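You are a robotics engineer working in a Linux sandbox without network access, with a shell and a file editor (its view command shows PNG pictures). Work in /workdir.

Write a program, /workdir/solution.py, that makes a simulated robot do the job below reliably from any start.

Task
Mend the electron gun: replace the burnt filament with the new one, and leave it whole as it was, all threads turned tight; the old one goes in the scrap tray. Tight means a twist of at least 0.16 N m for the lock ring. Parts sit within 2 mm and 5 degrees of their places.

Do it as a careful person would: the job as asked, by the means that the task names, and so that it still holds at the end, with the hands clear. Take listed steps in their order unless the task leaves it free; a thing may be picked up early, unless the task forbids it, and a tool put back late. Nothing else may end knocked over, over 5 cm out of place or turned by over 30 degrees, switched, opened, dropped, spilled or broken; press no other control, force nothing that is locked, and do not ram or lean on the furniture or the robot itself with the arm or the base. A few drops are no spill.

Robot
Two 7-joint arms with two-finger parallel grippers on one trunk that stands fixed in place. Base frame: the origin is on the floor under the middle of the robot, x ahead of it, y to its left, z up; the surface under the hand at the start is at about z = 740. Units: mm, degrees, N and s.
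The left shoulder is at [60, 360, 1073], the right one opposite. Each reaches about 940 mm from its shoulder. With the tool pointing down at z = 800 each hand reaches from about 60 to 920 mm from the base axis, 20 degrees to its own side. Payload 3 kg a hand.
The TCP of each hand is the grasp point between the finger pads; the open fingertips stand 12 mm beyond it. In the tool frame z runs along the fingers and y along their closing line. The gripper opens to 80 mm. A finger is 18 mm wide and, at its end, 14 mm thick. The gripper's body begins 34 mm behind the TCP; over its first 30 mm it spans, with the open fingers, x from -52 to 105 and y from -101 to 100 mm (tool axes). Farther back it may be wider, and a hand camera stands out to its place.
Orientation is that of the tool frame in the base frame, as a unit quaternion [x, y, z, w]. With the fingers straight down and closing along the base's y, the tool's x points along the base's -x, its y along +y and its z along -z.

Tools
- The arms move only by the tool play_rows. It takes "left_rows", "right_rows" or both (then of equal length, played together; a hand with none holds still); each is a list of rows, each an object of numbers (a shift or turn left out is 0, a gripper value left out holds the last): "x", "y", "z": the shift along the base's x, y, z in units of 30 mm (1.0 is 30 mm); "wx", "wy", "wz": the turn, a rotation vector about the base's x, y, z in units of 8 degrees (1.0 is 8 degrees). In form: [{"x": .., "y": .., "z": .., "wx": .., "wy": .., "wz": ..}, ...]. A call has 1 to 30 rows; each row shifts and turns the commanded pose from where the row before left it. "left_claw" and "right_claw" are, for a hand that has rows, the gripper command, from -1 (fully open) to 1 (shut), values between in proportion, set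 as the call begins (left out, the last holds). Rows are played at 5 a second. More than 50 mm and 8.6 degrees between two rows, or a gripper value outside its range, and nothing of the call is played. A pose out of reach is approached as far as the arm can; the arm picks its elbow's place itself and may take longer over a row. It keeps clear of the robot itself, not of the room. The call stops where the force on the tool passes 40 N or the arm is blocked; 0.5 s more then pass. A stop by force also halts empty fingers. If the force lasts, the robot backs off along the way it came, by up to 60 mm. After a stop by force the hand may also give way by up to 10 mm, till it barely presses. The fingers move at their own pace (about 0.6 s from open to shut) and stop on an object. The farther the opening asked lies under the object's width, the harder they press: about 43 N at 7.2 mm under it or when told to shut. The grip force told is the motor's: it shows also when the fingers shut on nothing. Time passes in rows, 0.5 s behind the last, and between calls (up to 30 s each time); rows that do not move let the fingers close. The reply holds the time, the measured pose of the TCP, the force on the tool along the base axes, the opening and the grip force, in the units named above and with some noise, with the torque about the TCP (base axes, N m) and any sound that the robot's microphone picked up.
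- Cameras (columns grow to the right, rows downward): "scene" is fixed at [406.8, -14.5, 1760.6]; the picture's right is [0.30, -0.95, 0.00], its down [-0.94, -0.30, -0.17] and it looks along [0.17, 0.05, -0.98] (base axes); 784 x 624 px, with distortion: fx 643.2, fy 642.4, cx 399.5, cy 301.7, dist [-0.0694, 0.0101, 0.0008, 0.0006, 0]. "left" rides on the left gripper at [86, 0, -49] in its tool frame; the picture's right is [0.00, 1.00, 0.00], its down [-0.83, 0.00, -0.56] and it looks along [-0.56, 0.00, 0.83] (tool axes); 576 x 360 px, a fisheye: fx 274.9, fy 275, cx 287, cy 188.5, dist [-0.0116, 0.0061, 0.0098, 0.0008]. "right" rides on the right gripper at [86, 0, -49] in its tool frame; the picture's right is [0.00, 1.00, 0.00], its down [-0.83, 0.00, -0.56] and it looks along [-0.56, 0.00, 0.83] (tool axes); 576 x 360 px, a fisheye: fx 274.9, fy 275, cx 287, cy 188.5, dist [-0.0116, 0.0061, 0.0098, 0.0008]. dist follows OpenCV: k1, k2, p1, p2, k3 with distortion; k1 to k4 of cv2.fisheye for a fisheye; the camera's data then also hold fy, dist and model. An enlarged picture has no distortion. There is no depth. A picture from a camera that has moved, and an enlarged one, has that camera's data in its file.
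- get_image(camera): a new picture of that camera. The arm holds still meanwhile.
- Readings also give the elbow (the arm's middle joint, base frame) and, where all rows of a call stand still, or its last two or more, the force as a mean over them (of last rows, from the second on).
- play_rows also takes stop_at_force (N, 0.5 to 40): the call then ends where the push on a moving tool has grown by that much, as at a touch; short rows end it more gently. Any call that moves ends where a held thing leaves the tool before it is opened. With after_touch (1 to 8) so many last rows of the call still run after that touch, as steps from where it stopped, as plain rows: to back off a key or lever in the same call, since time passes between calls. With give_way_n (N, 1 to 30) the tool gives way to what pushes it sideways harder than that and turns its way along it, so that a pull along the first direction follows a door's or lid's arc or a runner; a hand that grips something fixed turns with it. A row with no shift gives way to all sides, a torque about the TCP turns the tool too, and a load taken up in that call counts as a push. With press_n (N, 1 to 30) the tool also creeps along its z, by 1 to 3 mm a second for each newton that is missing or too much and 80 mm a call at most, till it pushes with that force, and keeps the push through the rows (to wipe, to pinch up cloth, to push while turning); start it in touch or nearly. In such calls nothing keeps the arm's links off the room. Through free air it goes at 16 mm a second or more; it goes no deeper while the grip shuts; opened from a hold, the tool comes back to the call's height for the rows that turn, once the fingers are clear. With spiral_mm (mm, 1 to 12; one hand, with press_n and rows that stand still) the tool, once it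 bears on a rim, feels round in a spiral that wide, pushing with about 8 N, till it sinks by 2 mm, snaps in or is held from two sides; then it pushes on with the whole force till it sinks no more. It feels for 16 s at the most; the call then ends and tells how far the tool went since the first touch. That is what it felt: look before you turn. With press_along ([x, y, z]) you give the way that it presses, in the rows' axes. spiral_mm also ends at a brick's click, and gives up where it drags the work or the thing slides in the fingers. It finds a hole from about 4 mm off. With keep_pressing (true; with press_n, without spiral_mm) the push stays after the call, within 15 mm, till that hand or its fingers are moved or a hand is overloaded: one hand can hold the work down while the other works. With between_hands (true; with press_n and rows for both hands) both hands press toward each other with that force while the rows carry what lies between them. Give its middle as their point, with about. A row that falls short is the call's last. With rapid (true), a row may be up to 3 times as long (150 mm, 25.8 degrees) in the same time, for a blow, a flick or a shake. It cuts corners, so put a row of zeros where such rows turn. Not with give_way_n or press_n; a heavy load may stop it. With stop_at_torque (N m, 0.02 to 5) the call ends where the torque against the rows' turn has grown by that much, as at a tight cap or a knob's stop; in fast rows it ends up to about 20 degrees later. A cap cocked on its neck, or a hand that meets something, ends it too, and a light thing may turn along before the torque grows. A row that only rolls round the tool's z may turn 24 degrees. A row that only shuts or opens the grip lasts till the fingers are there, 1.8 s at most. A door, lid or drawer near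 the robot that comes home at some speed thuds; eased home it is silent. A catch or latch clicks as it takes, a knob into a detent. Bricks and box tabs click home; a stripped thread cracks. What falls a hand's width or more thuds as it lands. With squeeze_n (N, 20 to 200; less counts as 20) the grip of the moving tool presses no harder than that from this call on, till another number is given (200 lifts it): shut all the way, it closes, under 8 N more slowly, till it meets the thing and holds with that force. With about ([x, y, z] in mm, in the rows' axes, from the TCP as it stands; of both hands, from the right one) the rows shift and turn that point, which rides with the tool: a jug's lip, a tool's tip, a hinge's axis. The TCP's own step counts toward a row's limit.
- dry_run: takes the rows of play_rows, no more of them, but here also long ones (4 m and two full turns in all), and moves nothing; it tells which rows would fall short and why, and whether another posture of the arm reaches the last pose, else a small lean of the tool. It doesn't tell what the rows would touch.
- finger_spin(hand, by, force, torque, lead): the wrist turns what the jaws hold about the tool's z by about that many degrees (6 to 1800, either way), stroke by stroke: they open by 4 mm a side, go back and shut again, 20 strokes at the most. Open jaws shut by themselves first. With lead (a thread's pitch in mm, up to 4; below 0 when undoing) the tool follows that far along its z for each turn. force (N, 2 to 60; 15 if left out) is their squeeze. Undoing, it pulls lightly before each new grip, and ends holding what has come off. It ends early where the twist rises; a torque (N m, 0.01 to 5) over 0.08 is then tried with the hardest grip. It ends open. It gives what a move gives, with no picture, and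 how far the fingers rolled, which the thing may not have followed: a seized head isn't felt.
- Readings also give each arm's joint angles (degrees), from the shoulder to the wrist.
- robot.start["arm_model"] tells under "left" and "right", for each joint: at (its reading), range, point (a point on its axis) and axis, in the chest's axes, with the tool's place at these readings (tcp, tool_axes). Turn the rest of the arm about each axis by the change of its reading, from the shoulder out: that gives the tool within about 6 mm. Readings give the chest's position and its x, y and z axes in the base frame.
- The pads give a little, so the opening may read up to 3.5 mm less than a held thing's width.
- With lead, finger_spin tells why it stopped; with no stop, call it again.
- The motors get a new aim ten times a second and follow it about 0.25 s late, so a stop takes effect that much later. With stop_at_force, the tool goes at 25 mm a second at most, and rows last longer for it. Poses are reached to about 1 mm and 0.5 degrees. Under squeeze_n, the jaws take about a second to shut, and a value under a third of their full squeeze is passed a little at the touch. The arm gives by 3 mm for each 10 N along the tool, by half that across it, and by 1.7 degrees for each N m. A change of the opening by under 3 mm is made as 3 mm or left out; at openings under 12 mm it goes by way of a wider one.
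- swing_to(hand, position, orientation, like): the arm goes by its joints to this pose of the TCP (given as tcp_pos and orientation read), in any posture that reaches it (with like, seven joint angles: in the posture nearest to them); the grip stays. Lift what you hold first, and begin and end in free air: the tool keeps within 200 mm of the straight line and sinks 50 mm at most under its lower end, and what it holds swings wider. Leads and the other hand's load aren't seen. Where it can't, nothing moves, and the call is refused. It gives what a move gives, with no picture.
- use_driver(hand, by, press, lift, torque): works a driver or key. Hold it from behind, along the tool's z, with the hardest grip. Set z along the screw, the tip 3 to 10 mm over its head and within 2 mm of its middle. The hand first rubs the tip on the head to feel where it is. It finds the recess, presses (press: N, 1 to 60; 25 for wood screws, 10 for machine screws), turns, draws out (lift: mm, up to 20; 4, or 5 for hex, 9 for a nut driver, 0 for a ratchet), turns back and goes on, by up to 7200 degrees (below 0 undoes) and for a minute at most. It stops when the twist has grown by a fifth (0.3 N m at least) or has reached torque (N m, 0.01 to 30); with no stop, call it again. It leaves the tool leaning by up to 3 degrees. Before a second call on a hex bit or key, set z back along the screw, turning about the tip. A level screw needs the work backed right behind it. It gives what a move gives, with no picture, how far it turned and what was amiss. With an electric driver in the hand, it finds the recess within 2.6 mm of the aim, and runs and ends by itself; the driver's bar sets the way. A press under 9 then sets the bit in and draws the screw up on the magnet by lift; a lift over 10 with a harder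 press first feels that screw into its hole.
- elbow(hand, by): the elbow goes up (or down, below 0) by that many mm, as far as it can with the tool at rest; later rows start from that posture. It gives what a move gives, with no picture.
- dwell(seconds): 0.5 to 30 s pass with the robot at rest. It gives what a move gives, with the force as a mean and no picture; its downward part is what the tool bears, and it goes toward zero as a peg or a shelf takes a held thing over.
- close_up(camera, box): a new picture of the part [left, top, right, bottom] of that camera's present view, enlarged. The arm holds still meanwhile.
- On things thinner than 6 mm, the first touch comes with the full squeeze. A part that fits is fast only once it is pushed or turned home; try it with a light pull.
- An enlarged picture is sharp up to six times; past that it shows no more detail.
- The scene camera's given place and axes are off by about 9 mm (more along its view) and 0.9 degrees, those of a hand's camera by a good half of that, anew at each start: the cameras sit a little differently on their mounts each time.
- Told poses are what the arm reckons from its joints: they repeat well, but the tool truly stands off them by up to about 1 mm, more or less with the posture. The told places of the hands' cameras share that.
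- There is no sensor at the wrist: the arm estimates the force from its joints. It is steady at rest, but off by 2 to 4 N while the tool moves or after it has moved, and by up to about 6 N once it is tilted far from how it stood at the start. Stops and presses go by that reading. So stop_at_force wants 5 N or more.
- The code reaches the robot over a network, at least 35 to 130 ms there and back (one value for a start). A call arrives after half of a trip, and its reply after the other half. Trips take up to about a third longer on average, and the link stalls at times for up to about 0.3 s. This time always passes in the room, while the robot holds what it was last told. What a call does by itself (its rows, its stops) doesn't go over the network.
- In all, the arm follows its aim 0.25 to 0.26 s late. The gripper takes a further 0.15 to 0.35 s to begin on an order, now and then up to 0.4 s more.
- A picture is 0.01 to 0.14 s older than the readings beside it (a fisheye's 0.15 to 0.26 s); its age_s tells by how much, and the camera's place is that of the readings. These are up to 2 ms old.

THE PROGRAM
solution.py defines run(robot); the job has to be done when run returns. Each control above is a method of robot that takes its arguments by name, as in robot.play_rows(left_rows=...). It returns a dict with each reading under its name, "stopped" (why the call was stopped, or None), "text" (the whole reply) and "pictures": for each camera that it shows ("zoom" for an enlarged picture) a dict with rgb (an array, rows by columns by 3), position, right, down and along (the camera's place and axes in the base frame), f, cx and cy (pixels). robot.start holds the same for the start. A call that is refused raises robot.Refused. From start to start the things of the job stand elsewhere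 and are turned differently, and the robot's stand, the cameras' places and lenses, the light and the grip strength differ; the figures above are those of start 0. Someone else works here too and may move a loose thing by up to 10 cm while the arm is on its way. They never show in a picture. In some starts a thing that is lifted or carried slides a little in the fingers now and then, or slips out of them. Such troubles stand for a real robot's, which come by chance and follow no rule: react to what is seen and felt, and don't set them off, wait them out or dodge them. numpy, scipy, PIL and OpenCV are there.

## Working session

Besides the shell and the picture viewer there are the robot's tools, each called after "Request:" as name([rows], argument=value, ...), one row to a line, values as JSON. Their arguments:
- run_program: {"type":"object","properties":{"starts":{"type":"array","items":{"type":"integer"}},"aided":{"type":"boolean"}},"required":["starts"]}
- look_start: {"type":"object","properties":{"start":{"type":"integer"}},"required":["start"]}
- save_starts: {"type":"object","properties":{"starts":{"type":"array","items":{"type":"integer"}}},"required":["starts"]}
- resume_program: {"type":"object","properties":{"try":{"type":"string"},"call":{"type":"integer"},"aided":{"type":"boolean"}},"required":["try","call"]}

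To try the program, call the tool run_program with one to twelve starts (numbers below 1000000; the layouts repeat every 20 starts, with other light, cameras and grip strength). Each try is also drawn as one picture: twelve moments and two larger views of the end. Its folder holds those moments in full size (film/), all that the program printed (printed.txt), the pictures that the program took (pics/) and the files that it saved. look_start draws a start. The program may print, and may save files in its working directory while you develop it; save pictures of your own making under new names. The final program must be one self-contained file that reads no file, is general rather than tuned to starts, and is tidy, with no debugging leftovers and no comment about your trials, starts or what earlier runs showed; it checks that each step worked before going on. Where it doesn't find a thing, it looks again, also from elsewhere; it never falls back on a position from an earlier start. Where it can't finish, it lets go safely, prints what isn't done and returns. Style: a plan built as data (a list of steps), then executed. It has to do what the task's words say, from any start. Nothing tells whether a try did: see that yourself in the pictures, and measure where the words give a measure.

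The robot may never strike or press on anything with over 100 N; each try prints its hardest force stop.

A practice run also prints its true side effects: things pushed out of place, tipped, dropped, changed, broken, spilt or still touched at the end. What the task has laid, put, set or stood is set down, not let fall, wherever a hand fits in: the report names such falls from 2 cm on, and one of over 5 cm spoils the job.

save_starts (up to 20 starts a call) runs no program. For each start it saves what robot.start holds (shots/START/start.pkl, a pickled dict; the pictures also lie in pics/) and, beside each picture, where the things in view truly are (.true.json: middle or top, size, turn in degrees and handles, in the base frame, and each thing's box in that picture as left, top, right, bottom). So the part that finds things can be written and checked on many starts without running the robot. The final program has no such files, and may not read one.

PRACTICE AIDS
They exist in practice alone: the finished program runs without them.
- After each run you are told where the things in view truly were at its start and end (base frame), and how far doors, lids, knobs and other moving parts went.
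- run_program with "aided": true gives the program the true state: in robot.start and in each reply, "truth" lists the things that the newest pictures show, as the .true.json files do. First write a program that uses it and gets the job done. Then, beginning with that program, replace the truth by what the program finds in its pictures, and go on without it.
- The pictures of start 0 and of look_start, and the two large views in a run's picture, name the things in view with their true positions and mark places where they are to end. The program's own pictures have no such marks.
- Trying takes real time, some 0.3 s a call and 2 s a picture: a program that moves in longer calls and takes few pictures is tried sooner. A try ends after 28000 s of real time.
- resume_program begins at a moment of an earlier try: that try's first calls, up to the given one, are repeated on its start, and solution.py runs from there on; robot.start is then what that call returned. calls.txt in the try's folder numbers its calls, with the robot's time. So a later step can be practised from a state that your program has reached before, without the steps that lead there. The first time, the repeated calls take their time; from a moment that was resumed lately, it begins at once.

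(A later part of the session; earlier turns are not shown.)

View /workdir/tmp/a.png

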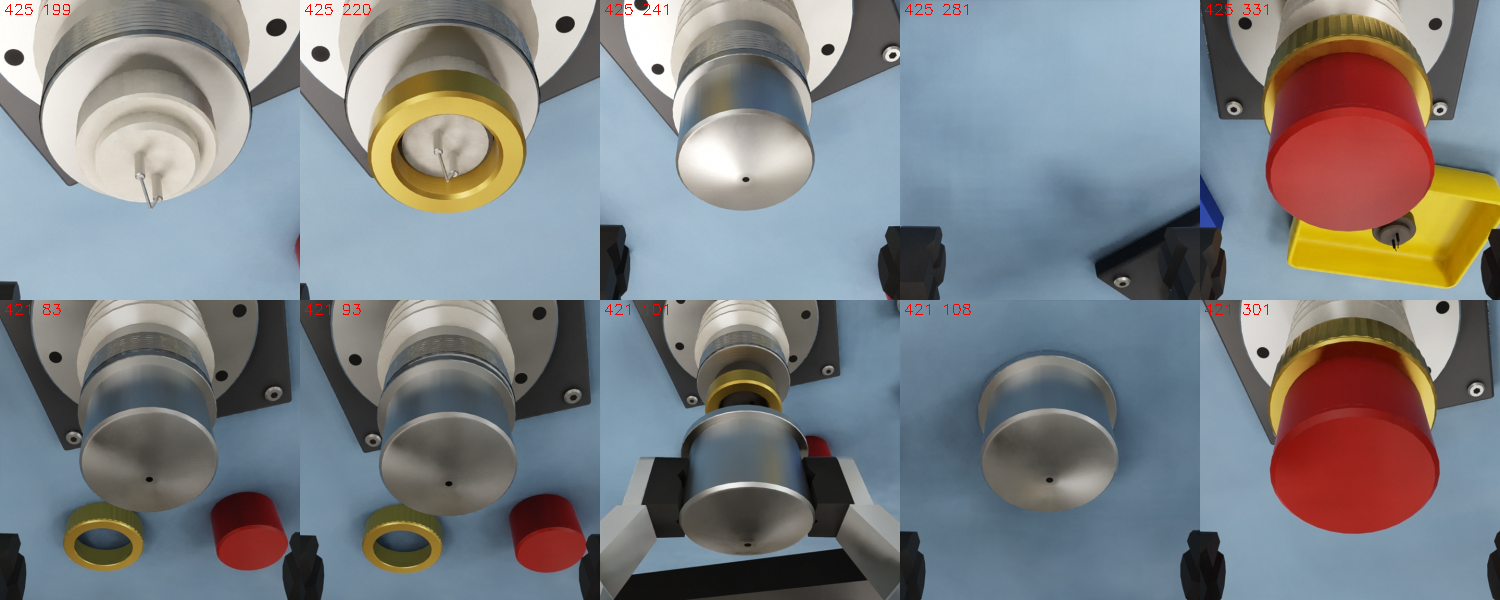

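View /workdir/runs/049_start424/film.png

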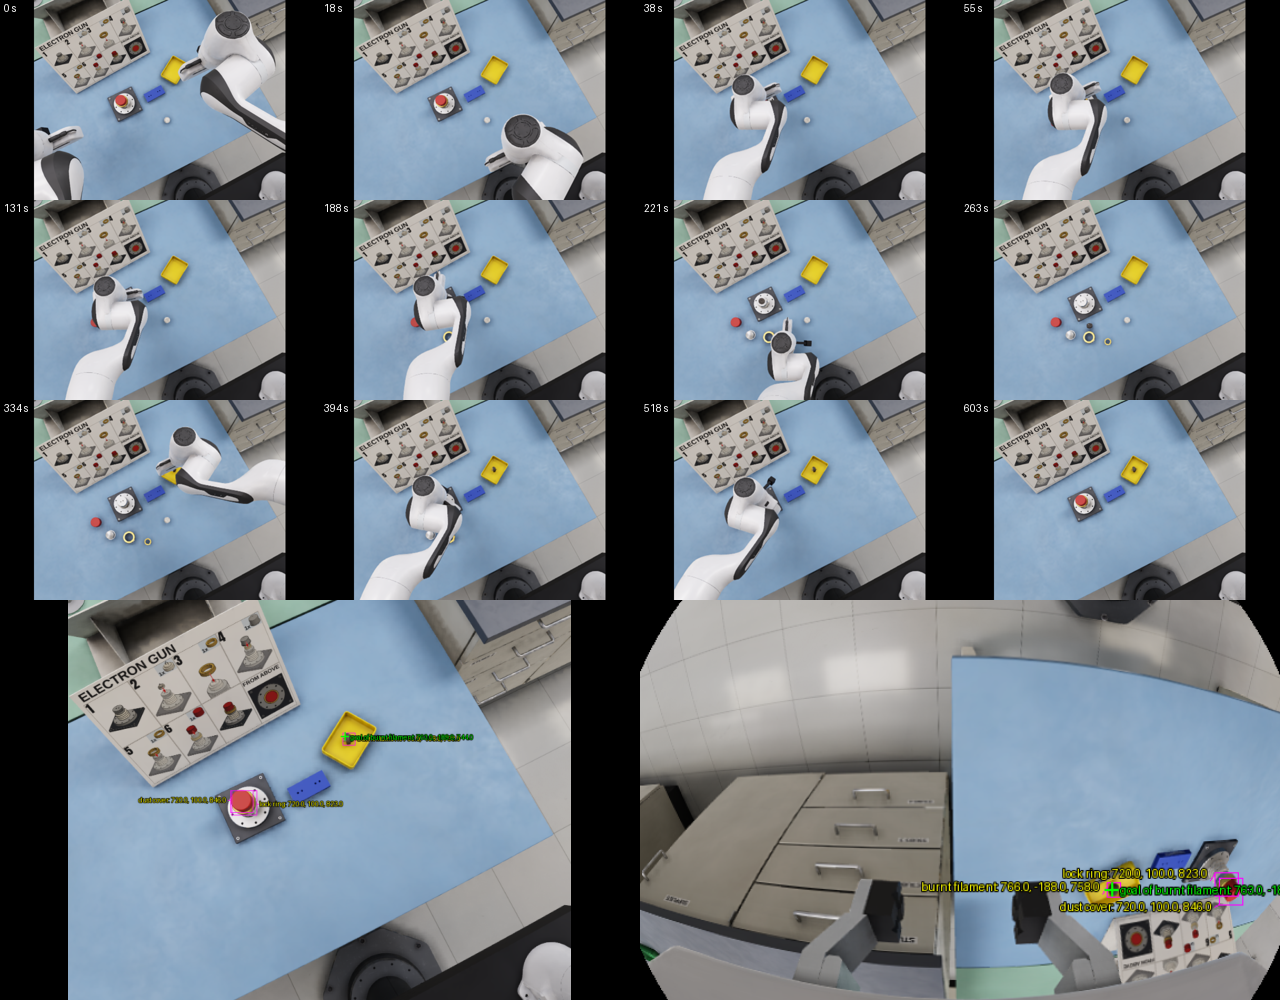

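Request:
run_program(starts=[502,503,506,507,508,509,510,511])

```text
start 502: the program ran to its end; ended at 541 s after 253 calls; force stops 0; side effects: none; picture: runs/050_start502/film.png
truly, at the start (base frame, mm): new filament middle [526.0, -31.0, 753.0], turned 149.0 degrees; dust cover middle [620.0, 100.0, 846.0], turned -90.0 degrees; lock ring middle [620.0, 100.0, 823.0], turned -90.0 degrees; gun scrap top [689.0, -147.0, 744.0], turned -58.0 degrees; scrap tray middle [689.0, -147.0, 753.0], turned -58.0 degrees
truly, at the end (base frame, mm): new filament middle [620.0, 100.0, 830.0], turned -90.0 degrees; dust cover middle [620.0, 100.0, 846.0], turned -91.0 degrees; lock ring middle [620.0, 100.0, 823.0], turned -74.0 degrees; burnt filament middle [693.0, -150.0, 757.0], turned -148.0 degrees; gun scrap top [689.0, -147.0, 744.0], turned -58.0 degrees
Done: find the gun, the scrap tray and the new filament
Done: take off the dust cover
Done: unscrew the lock ring and take it off
Done: take off the grid cup
Done: take off the spacer ring
Done: put the burnt filament in the scrap tray
Done: find the holes of the socket
Done: plug in the new filament
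Done: put back the spacer ring
Done: put back the grid cup
Done: put back the lock ring
Done: turn the lock ring tight
Done: put back the dust cover
Done: centre the dust cover on the lock ring
Done: take the hands clear

start 503: the program ran to its end; ended at 505 s after 250 calls; force stops 0; side effects: none; picture: runs/050_start503/film.png
truly, at the start (base frame, mm): new filament middle [527.0, -97.0, 753.0], turned 58.0 degrees; dust cover middle [570.0, 200.0, 846.0], turned -90.0 degrees; lock ring middle [570.0, 200.0, 823.0], turned -90.0 degrees; gun scrap top [634.0, 11.0, 744.0], turned -93.0 degrees; filament holder middle [521.0, 18.0, 747.0], turned -70.0 degrees; scrap tray middle [634.0, 11.0, 753.0], turned -93.0 degrees; leaflet middle [765.0, 304.0, 873.0], turned -93.0 degrees
truly, at the end (base frame, mm): new filament middle [570.0, 200.0, 830.0], turned 93.0 degrees; dust cover middle [570.0, 200.0, 846.0], turned -90.0 degrees; lock ring middle [570.0, 200.0, 823.0], turned 95.0 degrees; burnt filament middle [638.0, 11.0, 757.0], turned 177.0 degrees; gun scrap top [635.0, 11.0, 744.0], turned -93.0 degrees
Done: find the gun, the scrap tray and the new filament
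Done: take off the dust cover
Done: unscrew the lock ring and take it off
Done: take off the grid cup
Done: take off the spacer ring
Done: put the burnt filament in the scrap tray
Done: find the holes of the socket
Done: plug in the new filament
Done: put back the spacer ring
Done: put back the grid cup
Done: put back the lock ring
Done: turn the lock ring tight
Done: put back the dust cover
Done: centre the dust cover on the lock ring
Done: take the hands clear

start 506: the program ran to its end; ended at 618 s after 316 calls; force stops 0; side effects: none; picture: runs/050_start506/film.png
truly, at the start (base frame, mm): new filament middle [427.0, -126.0, 753.0], turned -91.0 degrees; dust cover middle [570.0, 0.0, 846.0], turned -90.0 degrees; lock ring middle [570.0, 0.0, 823.0], turned -90.0 degrees; gun scrap top [694.0, -143.0, 744.0], turned 0.0 degrees; filament holder middle [535.0, -205.0, 747.0], turned -90.0 degrees; scrap tray middle [694.0, -143.0, 753.0], turned 0.0 degrees
truly, at the end (base frame, mm): new filament middle [570.0, 0.0, 830.0], turned -89.0 degrees; spacer ring middle [570.0, 0.0, 838.0], turned -93.0 degrees; grid cup middle [570.0, -1.0, 840.0], turned -90.0 degrees; dust cover middle [570.0, 0.0, 846.0], turned -113.0 degrees; lock ring middle [570.0, 0.0, 823.0], turned -147.0 degrees; burnt filament middle [701.0, -143.0, 757.0], turned 149.0 degrees; gun scrap top [695.0, -143.0, 744.0], turned 0.0 degrees
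Done: find the gun, the scrap tray and the new filament
Trying to take off the dust cover: stopped in row 12 (right hand): the held thing left the tool; the commanded pose is now the measured one
Done: take off the dust cover
Done: unscrew the lock ring and take it off
Done: take off the grid cup
Done: take off the spacer ring
Done: put the burnt filament in the scrap tray
Done: find the holes of the socket
Done: plug in the new filament
Trying to put back the spacer ring: stopped in row 9 (right hand): the held thing left the tool; the commanded pose is now the measured one
Done: put back the spacer ring
Done: put back the grid cup
Done: put back the lock ring
Done: turn the lock ring tight
Done: put back the dust cover
Done: centre the dust cover on the lock ring
Done: take the hands clear

start 507: the program ran to its end; ended at 555 s after 272 calls; force stops 0; side effects: none; picture: runs/050_start507/film.png
truly, at the start (base frame, mm): new filament middle [518.0, -134.0, 753.0], turned 5.0 degrees; dust cover middle [570.0, 100.0, 846.0], turned -90.0 degrees; lock ring middle [570.0, 100.0, 823.0], turned -90.0 degrees; gun scrap top [617.0, -191.0, 744.0], turned -83.0 degrees; scrap tray middle [617.0, -191.0, 753.0], turned -83.0 degrees; filament holder middle [522.0, -76.0, 747.0], turned -90.0 degrees; leaflet middle [824.0, 171.0, 873.0], turned -101.0 degrees
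truly, at the end (base frame, mm): new filament middle [570.0, 100.0, 830.0], turned 90.0 degrees; dust cover middle [570.0, 101.0, 846.0], turned -90.0 degrees; lock ring middle [570.0, 100.0, 823.0], turned -105.0 degrees; burnt filament middle [618.0, -192.0, 757.0], turned 149.0 degrees; gun scrap top [617.0, -191.0, 744.0], turned -83.0 degrees
Done: find the gun, the scrap tray and the new filament
Done: take off the dust cover
Done: unscrew the lock ring and take it off
Done: take off the grid cup
Done: take off the spacer ring
Done: put the burnt filament in the scrap tray
Done: find the holes of the socket
Done: plug in the new filament
Done: put back the spacer ring
Done: put back the grid cup
Done: put back the lock ring
Done: turn the lock ring tight
Done: put back the dust cover
Done: centre the dust cover on the lock ring
Done: take the hands clear

start 508: the program ran to its end; ended at 701 s after 348 calls; force stops 0; side effects: none; picture: runs/050_start508/film.png
truly, at the start (base frame, mm): new filament middle [535.0, 49.0, 753.0], turned -13.0 degrees; dust cover middle [570.0, 150.0, 846.0], turned -90.0 degrees; lock ring middle [570.0, 150.0, 823.0], turned -90.0 degrees; gun scrap top [633.0, -42.0, 744.0], turned 114.0 degrees; scrap tray middle [633.0, -42.0, 753.0], turned 114.0 degrees; filament holder middle [485.0, -73.0, 747.0], turned -69.0 degrees; leaflet middle [826.0, 65.0, 873.0], turned -88.0 degrees
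truly, at the end (base frame, mm): new filament middle [570.0, 150.0, 830.0], turned 88.0 degrees; grid cup middle [570.0, 150.0, 839.0], turned -87.0 degrees; dust cover middle [570.0, 150.0, 845.0], turned -108.0 degrees; lock ring middle [570.0, 150.0, 823.0], turned -104.0 degrees; burnt filament middle [636.0, -44.0, 757.0], turned 147.0 degrees; gun scrap top [633.0, -42.0, 744.0], turned 114.0 degrees
Done: find the gun, the scrap tray and the new filament
Trying to take off the dust cover: stopped in row 10 (right hand): the held thing left the tool; the commanded pose is now the measured one
Done: take off the dust cover
Done: unscrew the lock ring and take it off
Done: take off the grid cup
Done: take off the spacer ring
Done: put the burnt filament in the scrap tray
Done: find the holes of the socket
Done: plug in the new filament
Done: put back the spacer ring
Done: put back the grid cup
Done: put back the lock ring
Done: turn the lock ring tight
Done: put back the dust cover
Done: centre the dust cover on the lock ring
Done: take the hands clear

start 509: the program ran to its end; ended at 600 s after 266 calls; force stops 0; side effects: none; picture: runs/050_start509/film.png
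truly, at the start (base frame, mm): new filament middle [607.0, -104.0, 753.0], turned 143.0 degrees; dust cover middle [620.0, 0.0, 846.0], turned -90.0 degrees; lock ring middle [620.0, 0.0, 823.0], turned -90.0 degrees; gun scrap top [765.0, -261.0, 744.0], turned -110.0 degrees; filament holder middle [575.0, -248.0, 747.0], turned -121.0 degrees; leaflet middle [852.0, 53.0, 873.0], turned -87.0 degrees
truly, at the end (base frame, mm): new filament middle [620.0, 0.0, 830.0], turned 90.0 degrees; dust cover middle [620.0, 0.0, 845.0], turned -90.0 degrees; lock ring middle [620.0, 0.0, 823.0], turned 63.0 degrees; burnt filament middle [768.0, -261.0, 757.0], turned 176.0 degrees; gun scrap top [766.0, -261.0, 744.0], turned -110.0 degrees
Done: find the gun, the scrap tray and the new filament
Done: take off the dust cover
Done: unscrew the lock ring and take it off
Done: take off the grid cup
Done: take off the spacer ring
Done: put the burnt filament in the scrap tray
Done: find the holes of the socket
Done: plug in the new filament
Done: put back the spacer ring
Done: put back the grid cup
Done: put back the lock ring
Done: turn the lock ring tight
Done: put back the dust cover
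Done: centre the dust cover on the lock ring
Done: take the hands clear

start 510: the program ran to its end; ended at 557 s after 288 calls; force stops 0; side effects: none; picture: runs/050_start510/film.png
truly, at the start (base frame, mm): new filament middle [605.0, -54.0, 751.0], turned 5.0 degrees; dust cover middle [720.0, 50.0, 846.0], turned -90.0 degrees; lock ring middle [720.0, 50.0, 823.0], turned -90.0 degrees; gun scrap top [841.0, -196.0, 744.0], turned -70.0 degrees; filament holder middle [648.0, -108.0, 747.0], turned -129.0 degrees; leaflet middle [950.0, 125.0, 873.0], turned -80.0 degrees; scrap tray middle [841.0, -196.0, 753.0], turned -70.0 degrees
truly, at the end (base frame, mm): new filament middle [720.0, 50.0, 830.0], turned 89.0 degrees; dust cover middle [720.0, 50.0, 846.0], turned -90.0 degrees; lock ring middle [720.0, 50.0, 823.0], turned 146.0 degrees; burnt filament middle [843.0, -198.0, 757.0], turned 162.0 degrees; gun scrap top [841.0, -196.0, 744.0], turned -70.0 degrees
Done: find the gun, the scrap tray and the new filament
Done: take off the dust cover
Done: unscrew the lock ring and take it off
Done: take off the grid cup
Done: take off the spacer ring
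Done: put the burnt filament in the scrap tray
Done: find the holes of the socket
Done: plug in the new filament
Done: put back the spacer ring
Done: put back the grid cup
Done: put back the lock ring
Done: turn the lock ring tight
Done: put back the dust cover
Done: centre the dust cover on the lock ring
Done: take the hands clear

start 511: the program ran to its end; ended at 498 s after 262 calls; force stops 0; side effects: none; picture: runs/050_start511/film.png
truly, at the start (base frame, mm): new filament middle [689.0, -199.0, 753.0], turned -83.0 degrees; dust cover middle [670.0, 100.0, 846.0], turned -90.0 degrees; lock ring middle [670.0, 100.0, 823.0], turned -90.0 degrees; gun scrap top [793.0, -86.0, 744.0], turned -86.0 degrees; filament holder middle [603.0, -141.0, 747.0], turned -68.0 degrees; scrap tray middle [793.0, -86.0, 753.0], turned -86.0 degrees
truly, at the end (base frame, mm): new filament middle [670.0, 100.0, 830.0], turned -90.0 degrees; dust cover middle [669.0, 100.0, 845.0], turned -89.0 degrees; lock ring middle [670.0, 100.0, 823.0], turned -125.0 degrees; burnt filament middle [794.0, -86.0, 757.0], turned 148.0 degrees; gun scrap top [793.0, -85.0, 744.0], turned -86.0 degrees
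Done: find the gun, the scrap tray and the new filament
Done: take off the dust cover
Done: unscrew the lock ring and take it off
Done: take off the grid cup
Done: take off the spacer ring
Done: put the burnt filament in the scrap tray
Done: find the holes of the socket
Done: plug in the new filament
Done: put back the spacer ring
Done: put back the grid cup
Done: put back the lock ring
Done: turn the lock ring tight
Done: put back the dust cover
Done: centre the dust cover on the lock ring
Done: take the hands clear
```

```bash
cd /workdir && md5sum solution.py runs/049_start412/solution.py runs/050_start511/solution.py && grep -H "Trying\|Not done\|While\|Looking" runs/049_*/printed.txt runs/050_*/printed.txt | cut -c1-170; grep -niE "start ?[0-9]|trial|debug|earlier run|todo" solution.py
```

```text
7f41a7147c2fe7bea03e39e71067d908  solution.py
7f41a7147c2fe7bea03e39e71067d908  runs/049_start412/solution.py
7f41a7147c2fe7bea03e39e71067d908  runs/050_start511/solution.py
runs/049_start413/printed.txt:Trying to put back the grid cup: the fingers met something beside the grid cup
runs/049_start421/printed.txt:Trying to take off the grid cup: stopped in row 1 (right hand): the force on the tool passed its limit at 40 N (the readings are from after 
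runs/049_start424/printed.txt:Trying to put the burnt filament in the scrap tray: stopped in row 5 (left hand): the held thing left the tool; the commanded pose is now th
runs/050_start506/printed.txt:Trying to take off the dust cover: stopped in row 12 (right hand): the held thing left the tool; the commanded pose is now the measured one
runs/050_start506/printed.txt:Trying to put back the spacer ring: stopped in row 9 (right hand): the held thing left the tool; the commanded pose is now the measured one
runs/050_start508/printed.txt:Trying to take off the dust cover: stopped in row 10 (right hand): the held thing left the tool; the commanded pose is now the measured one
```

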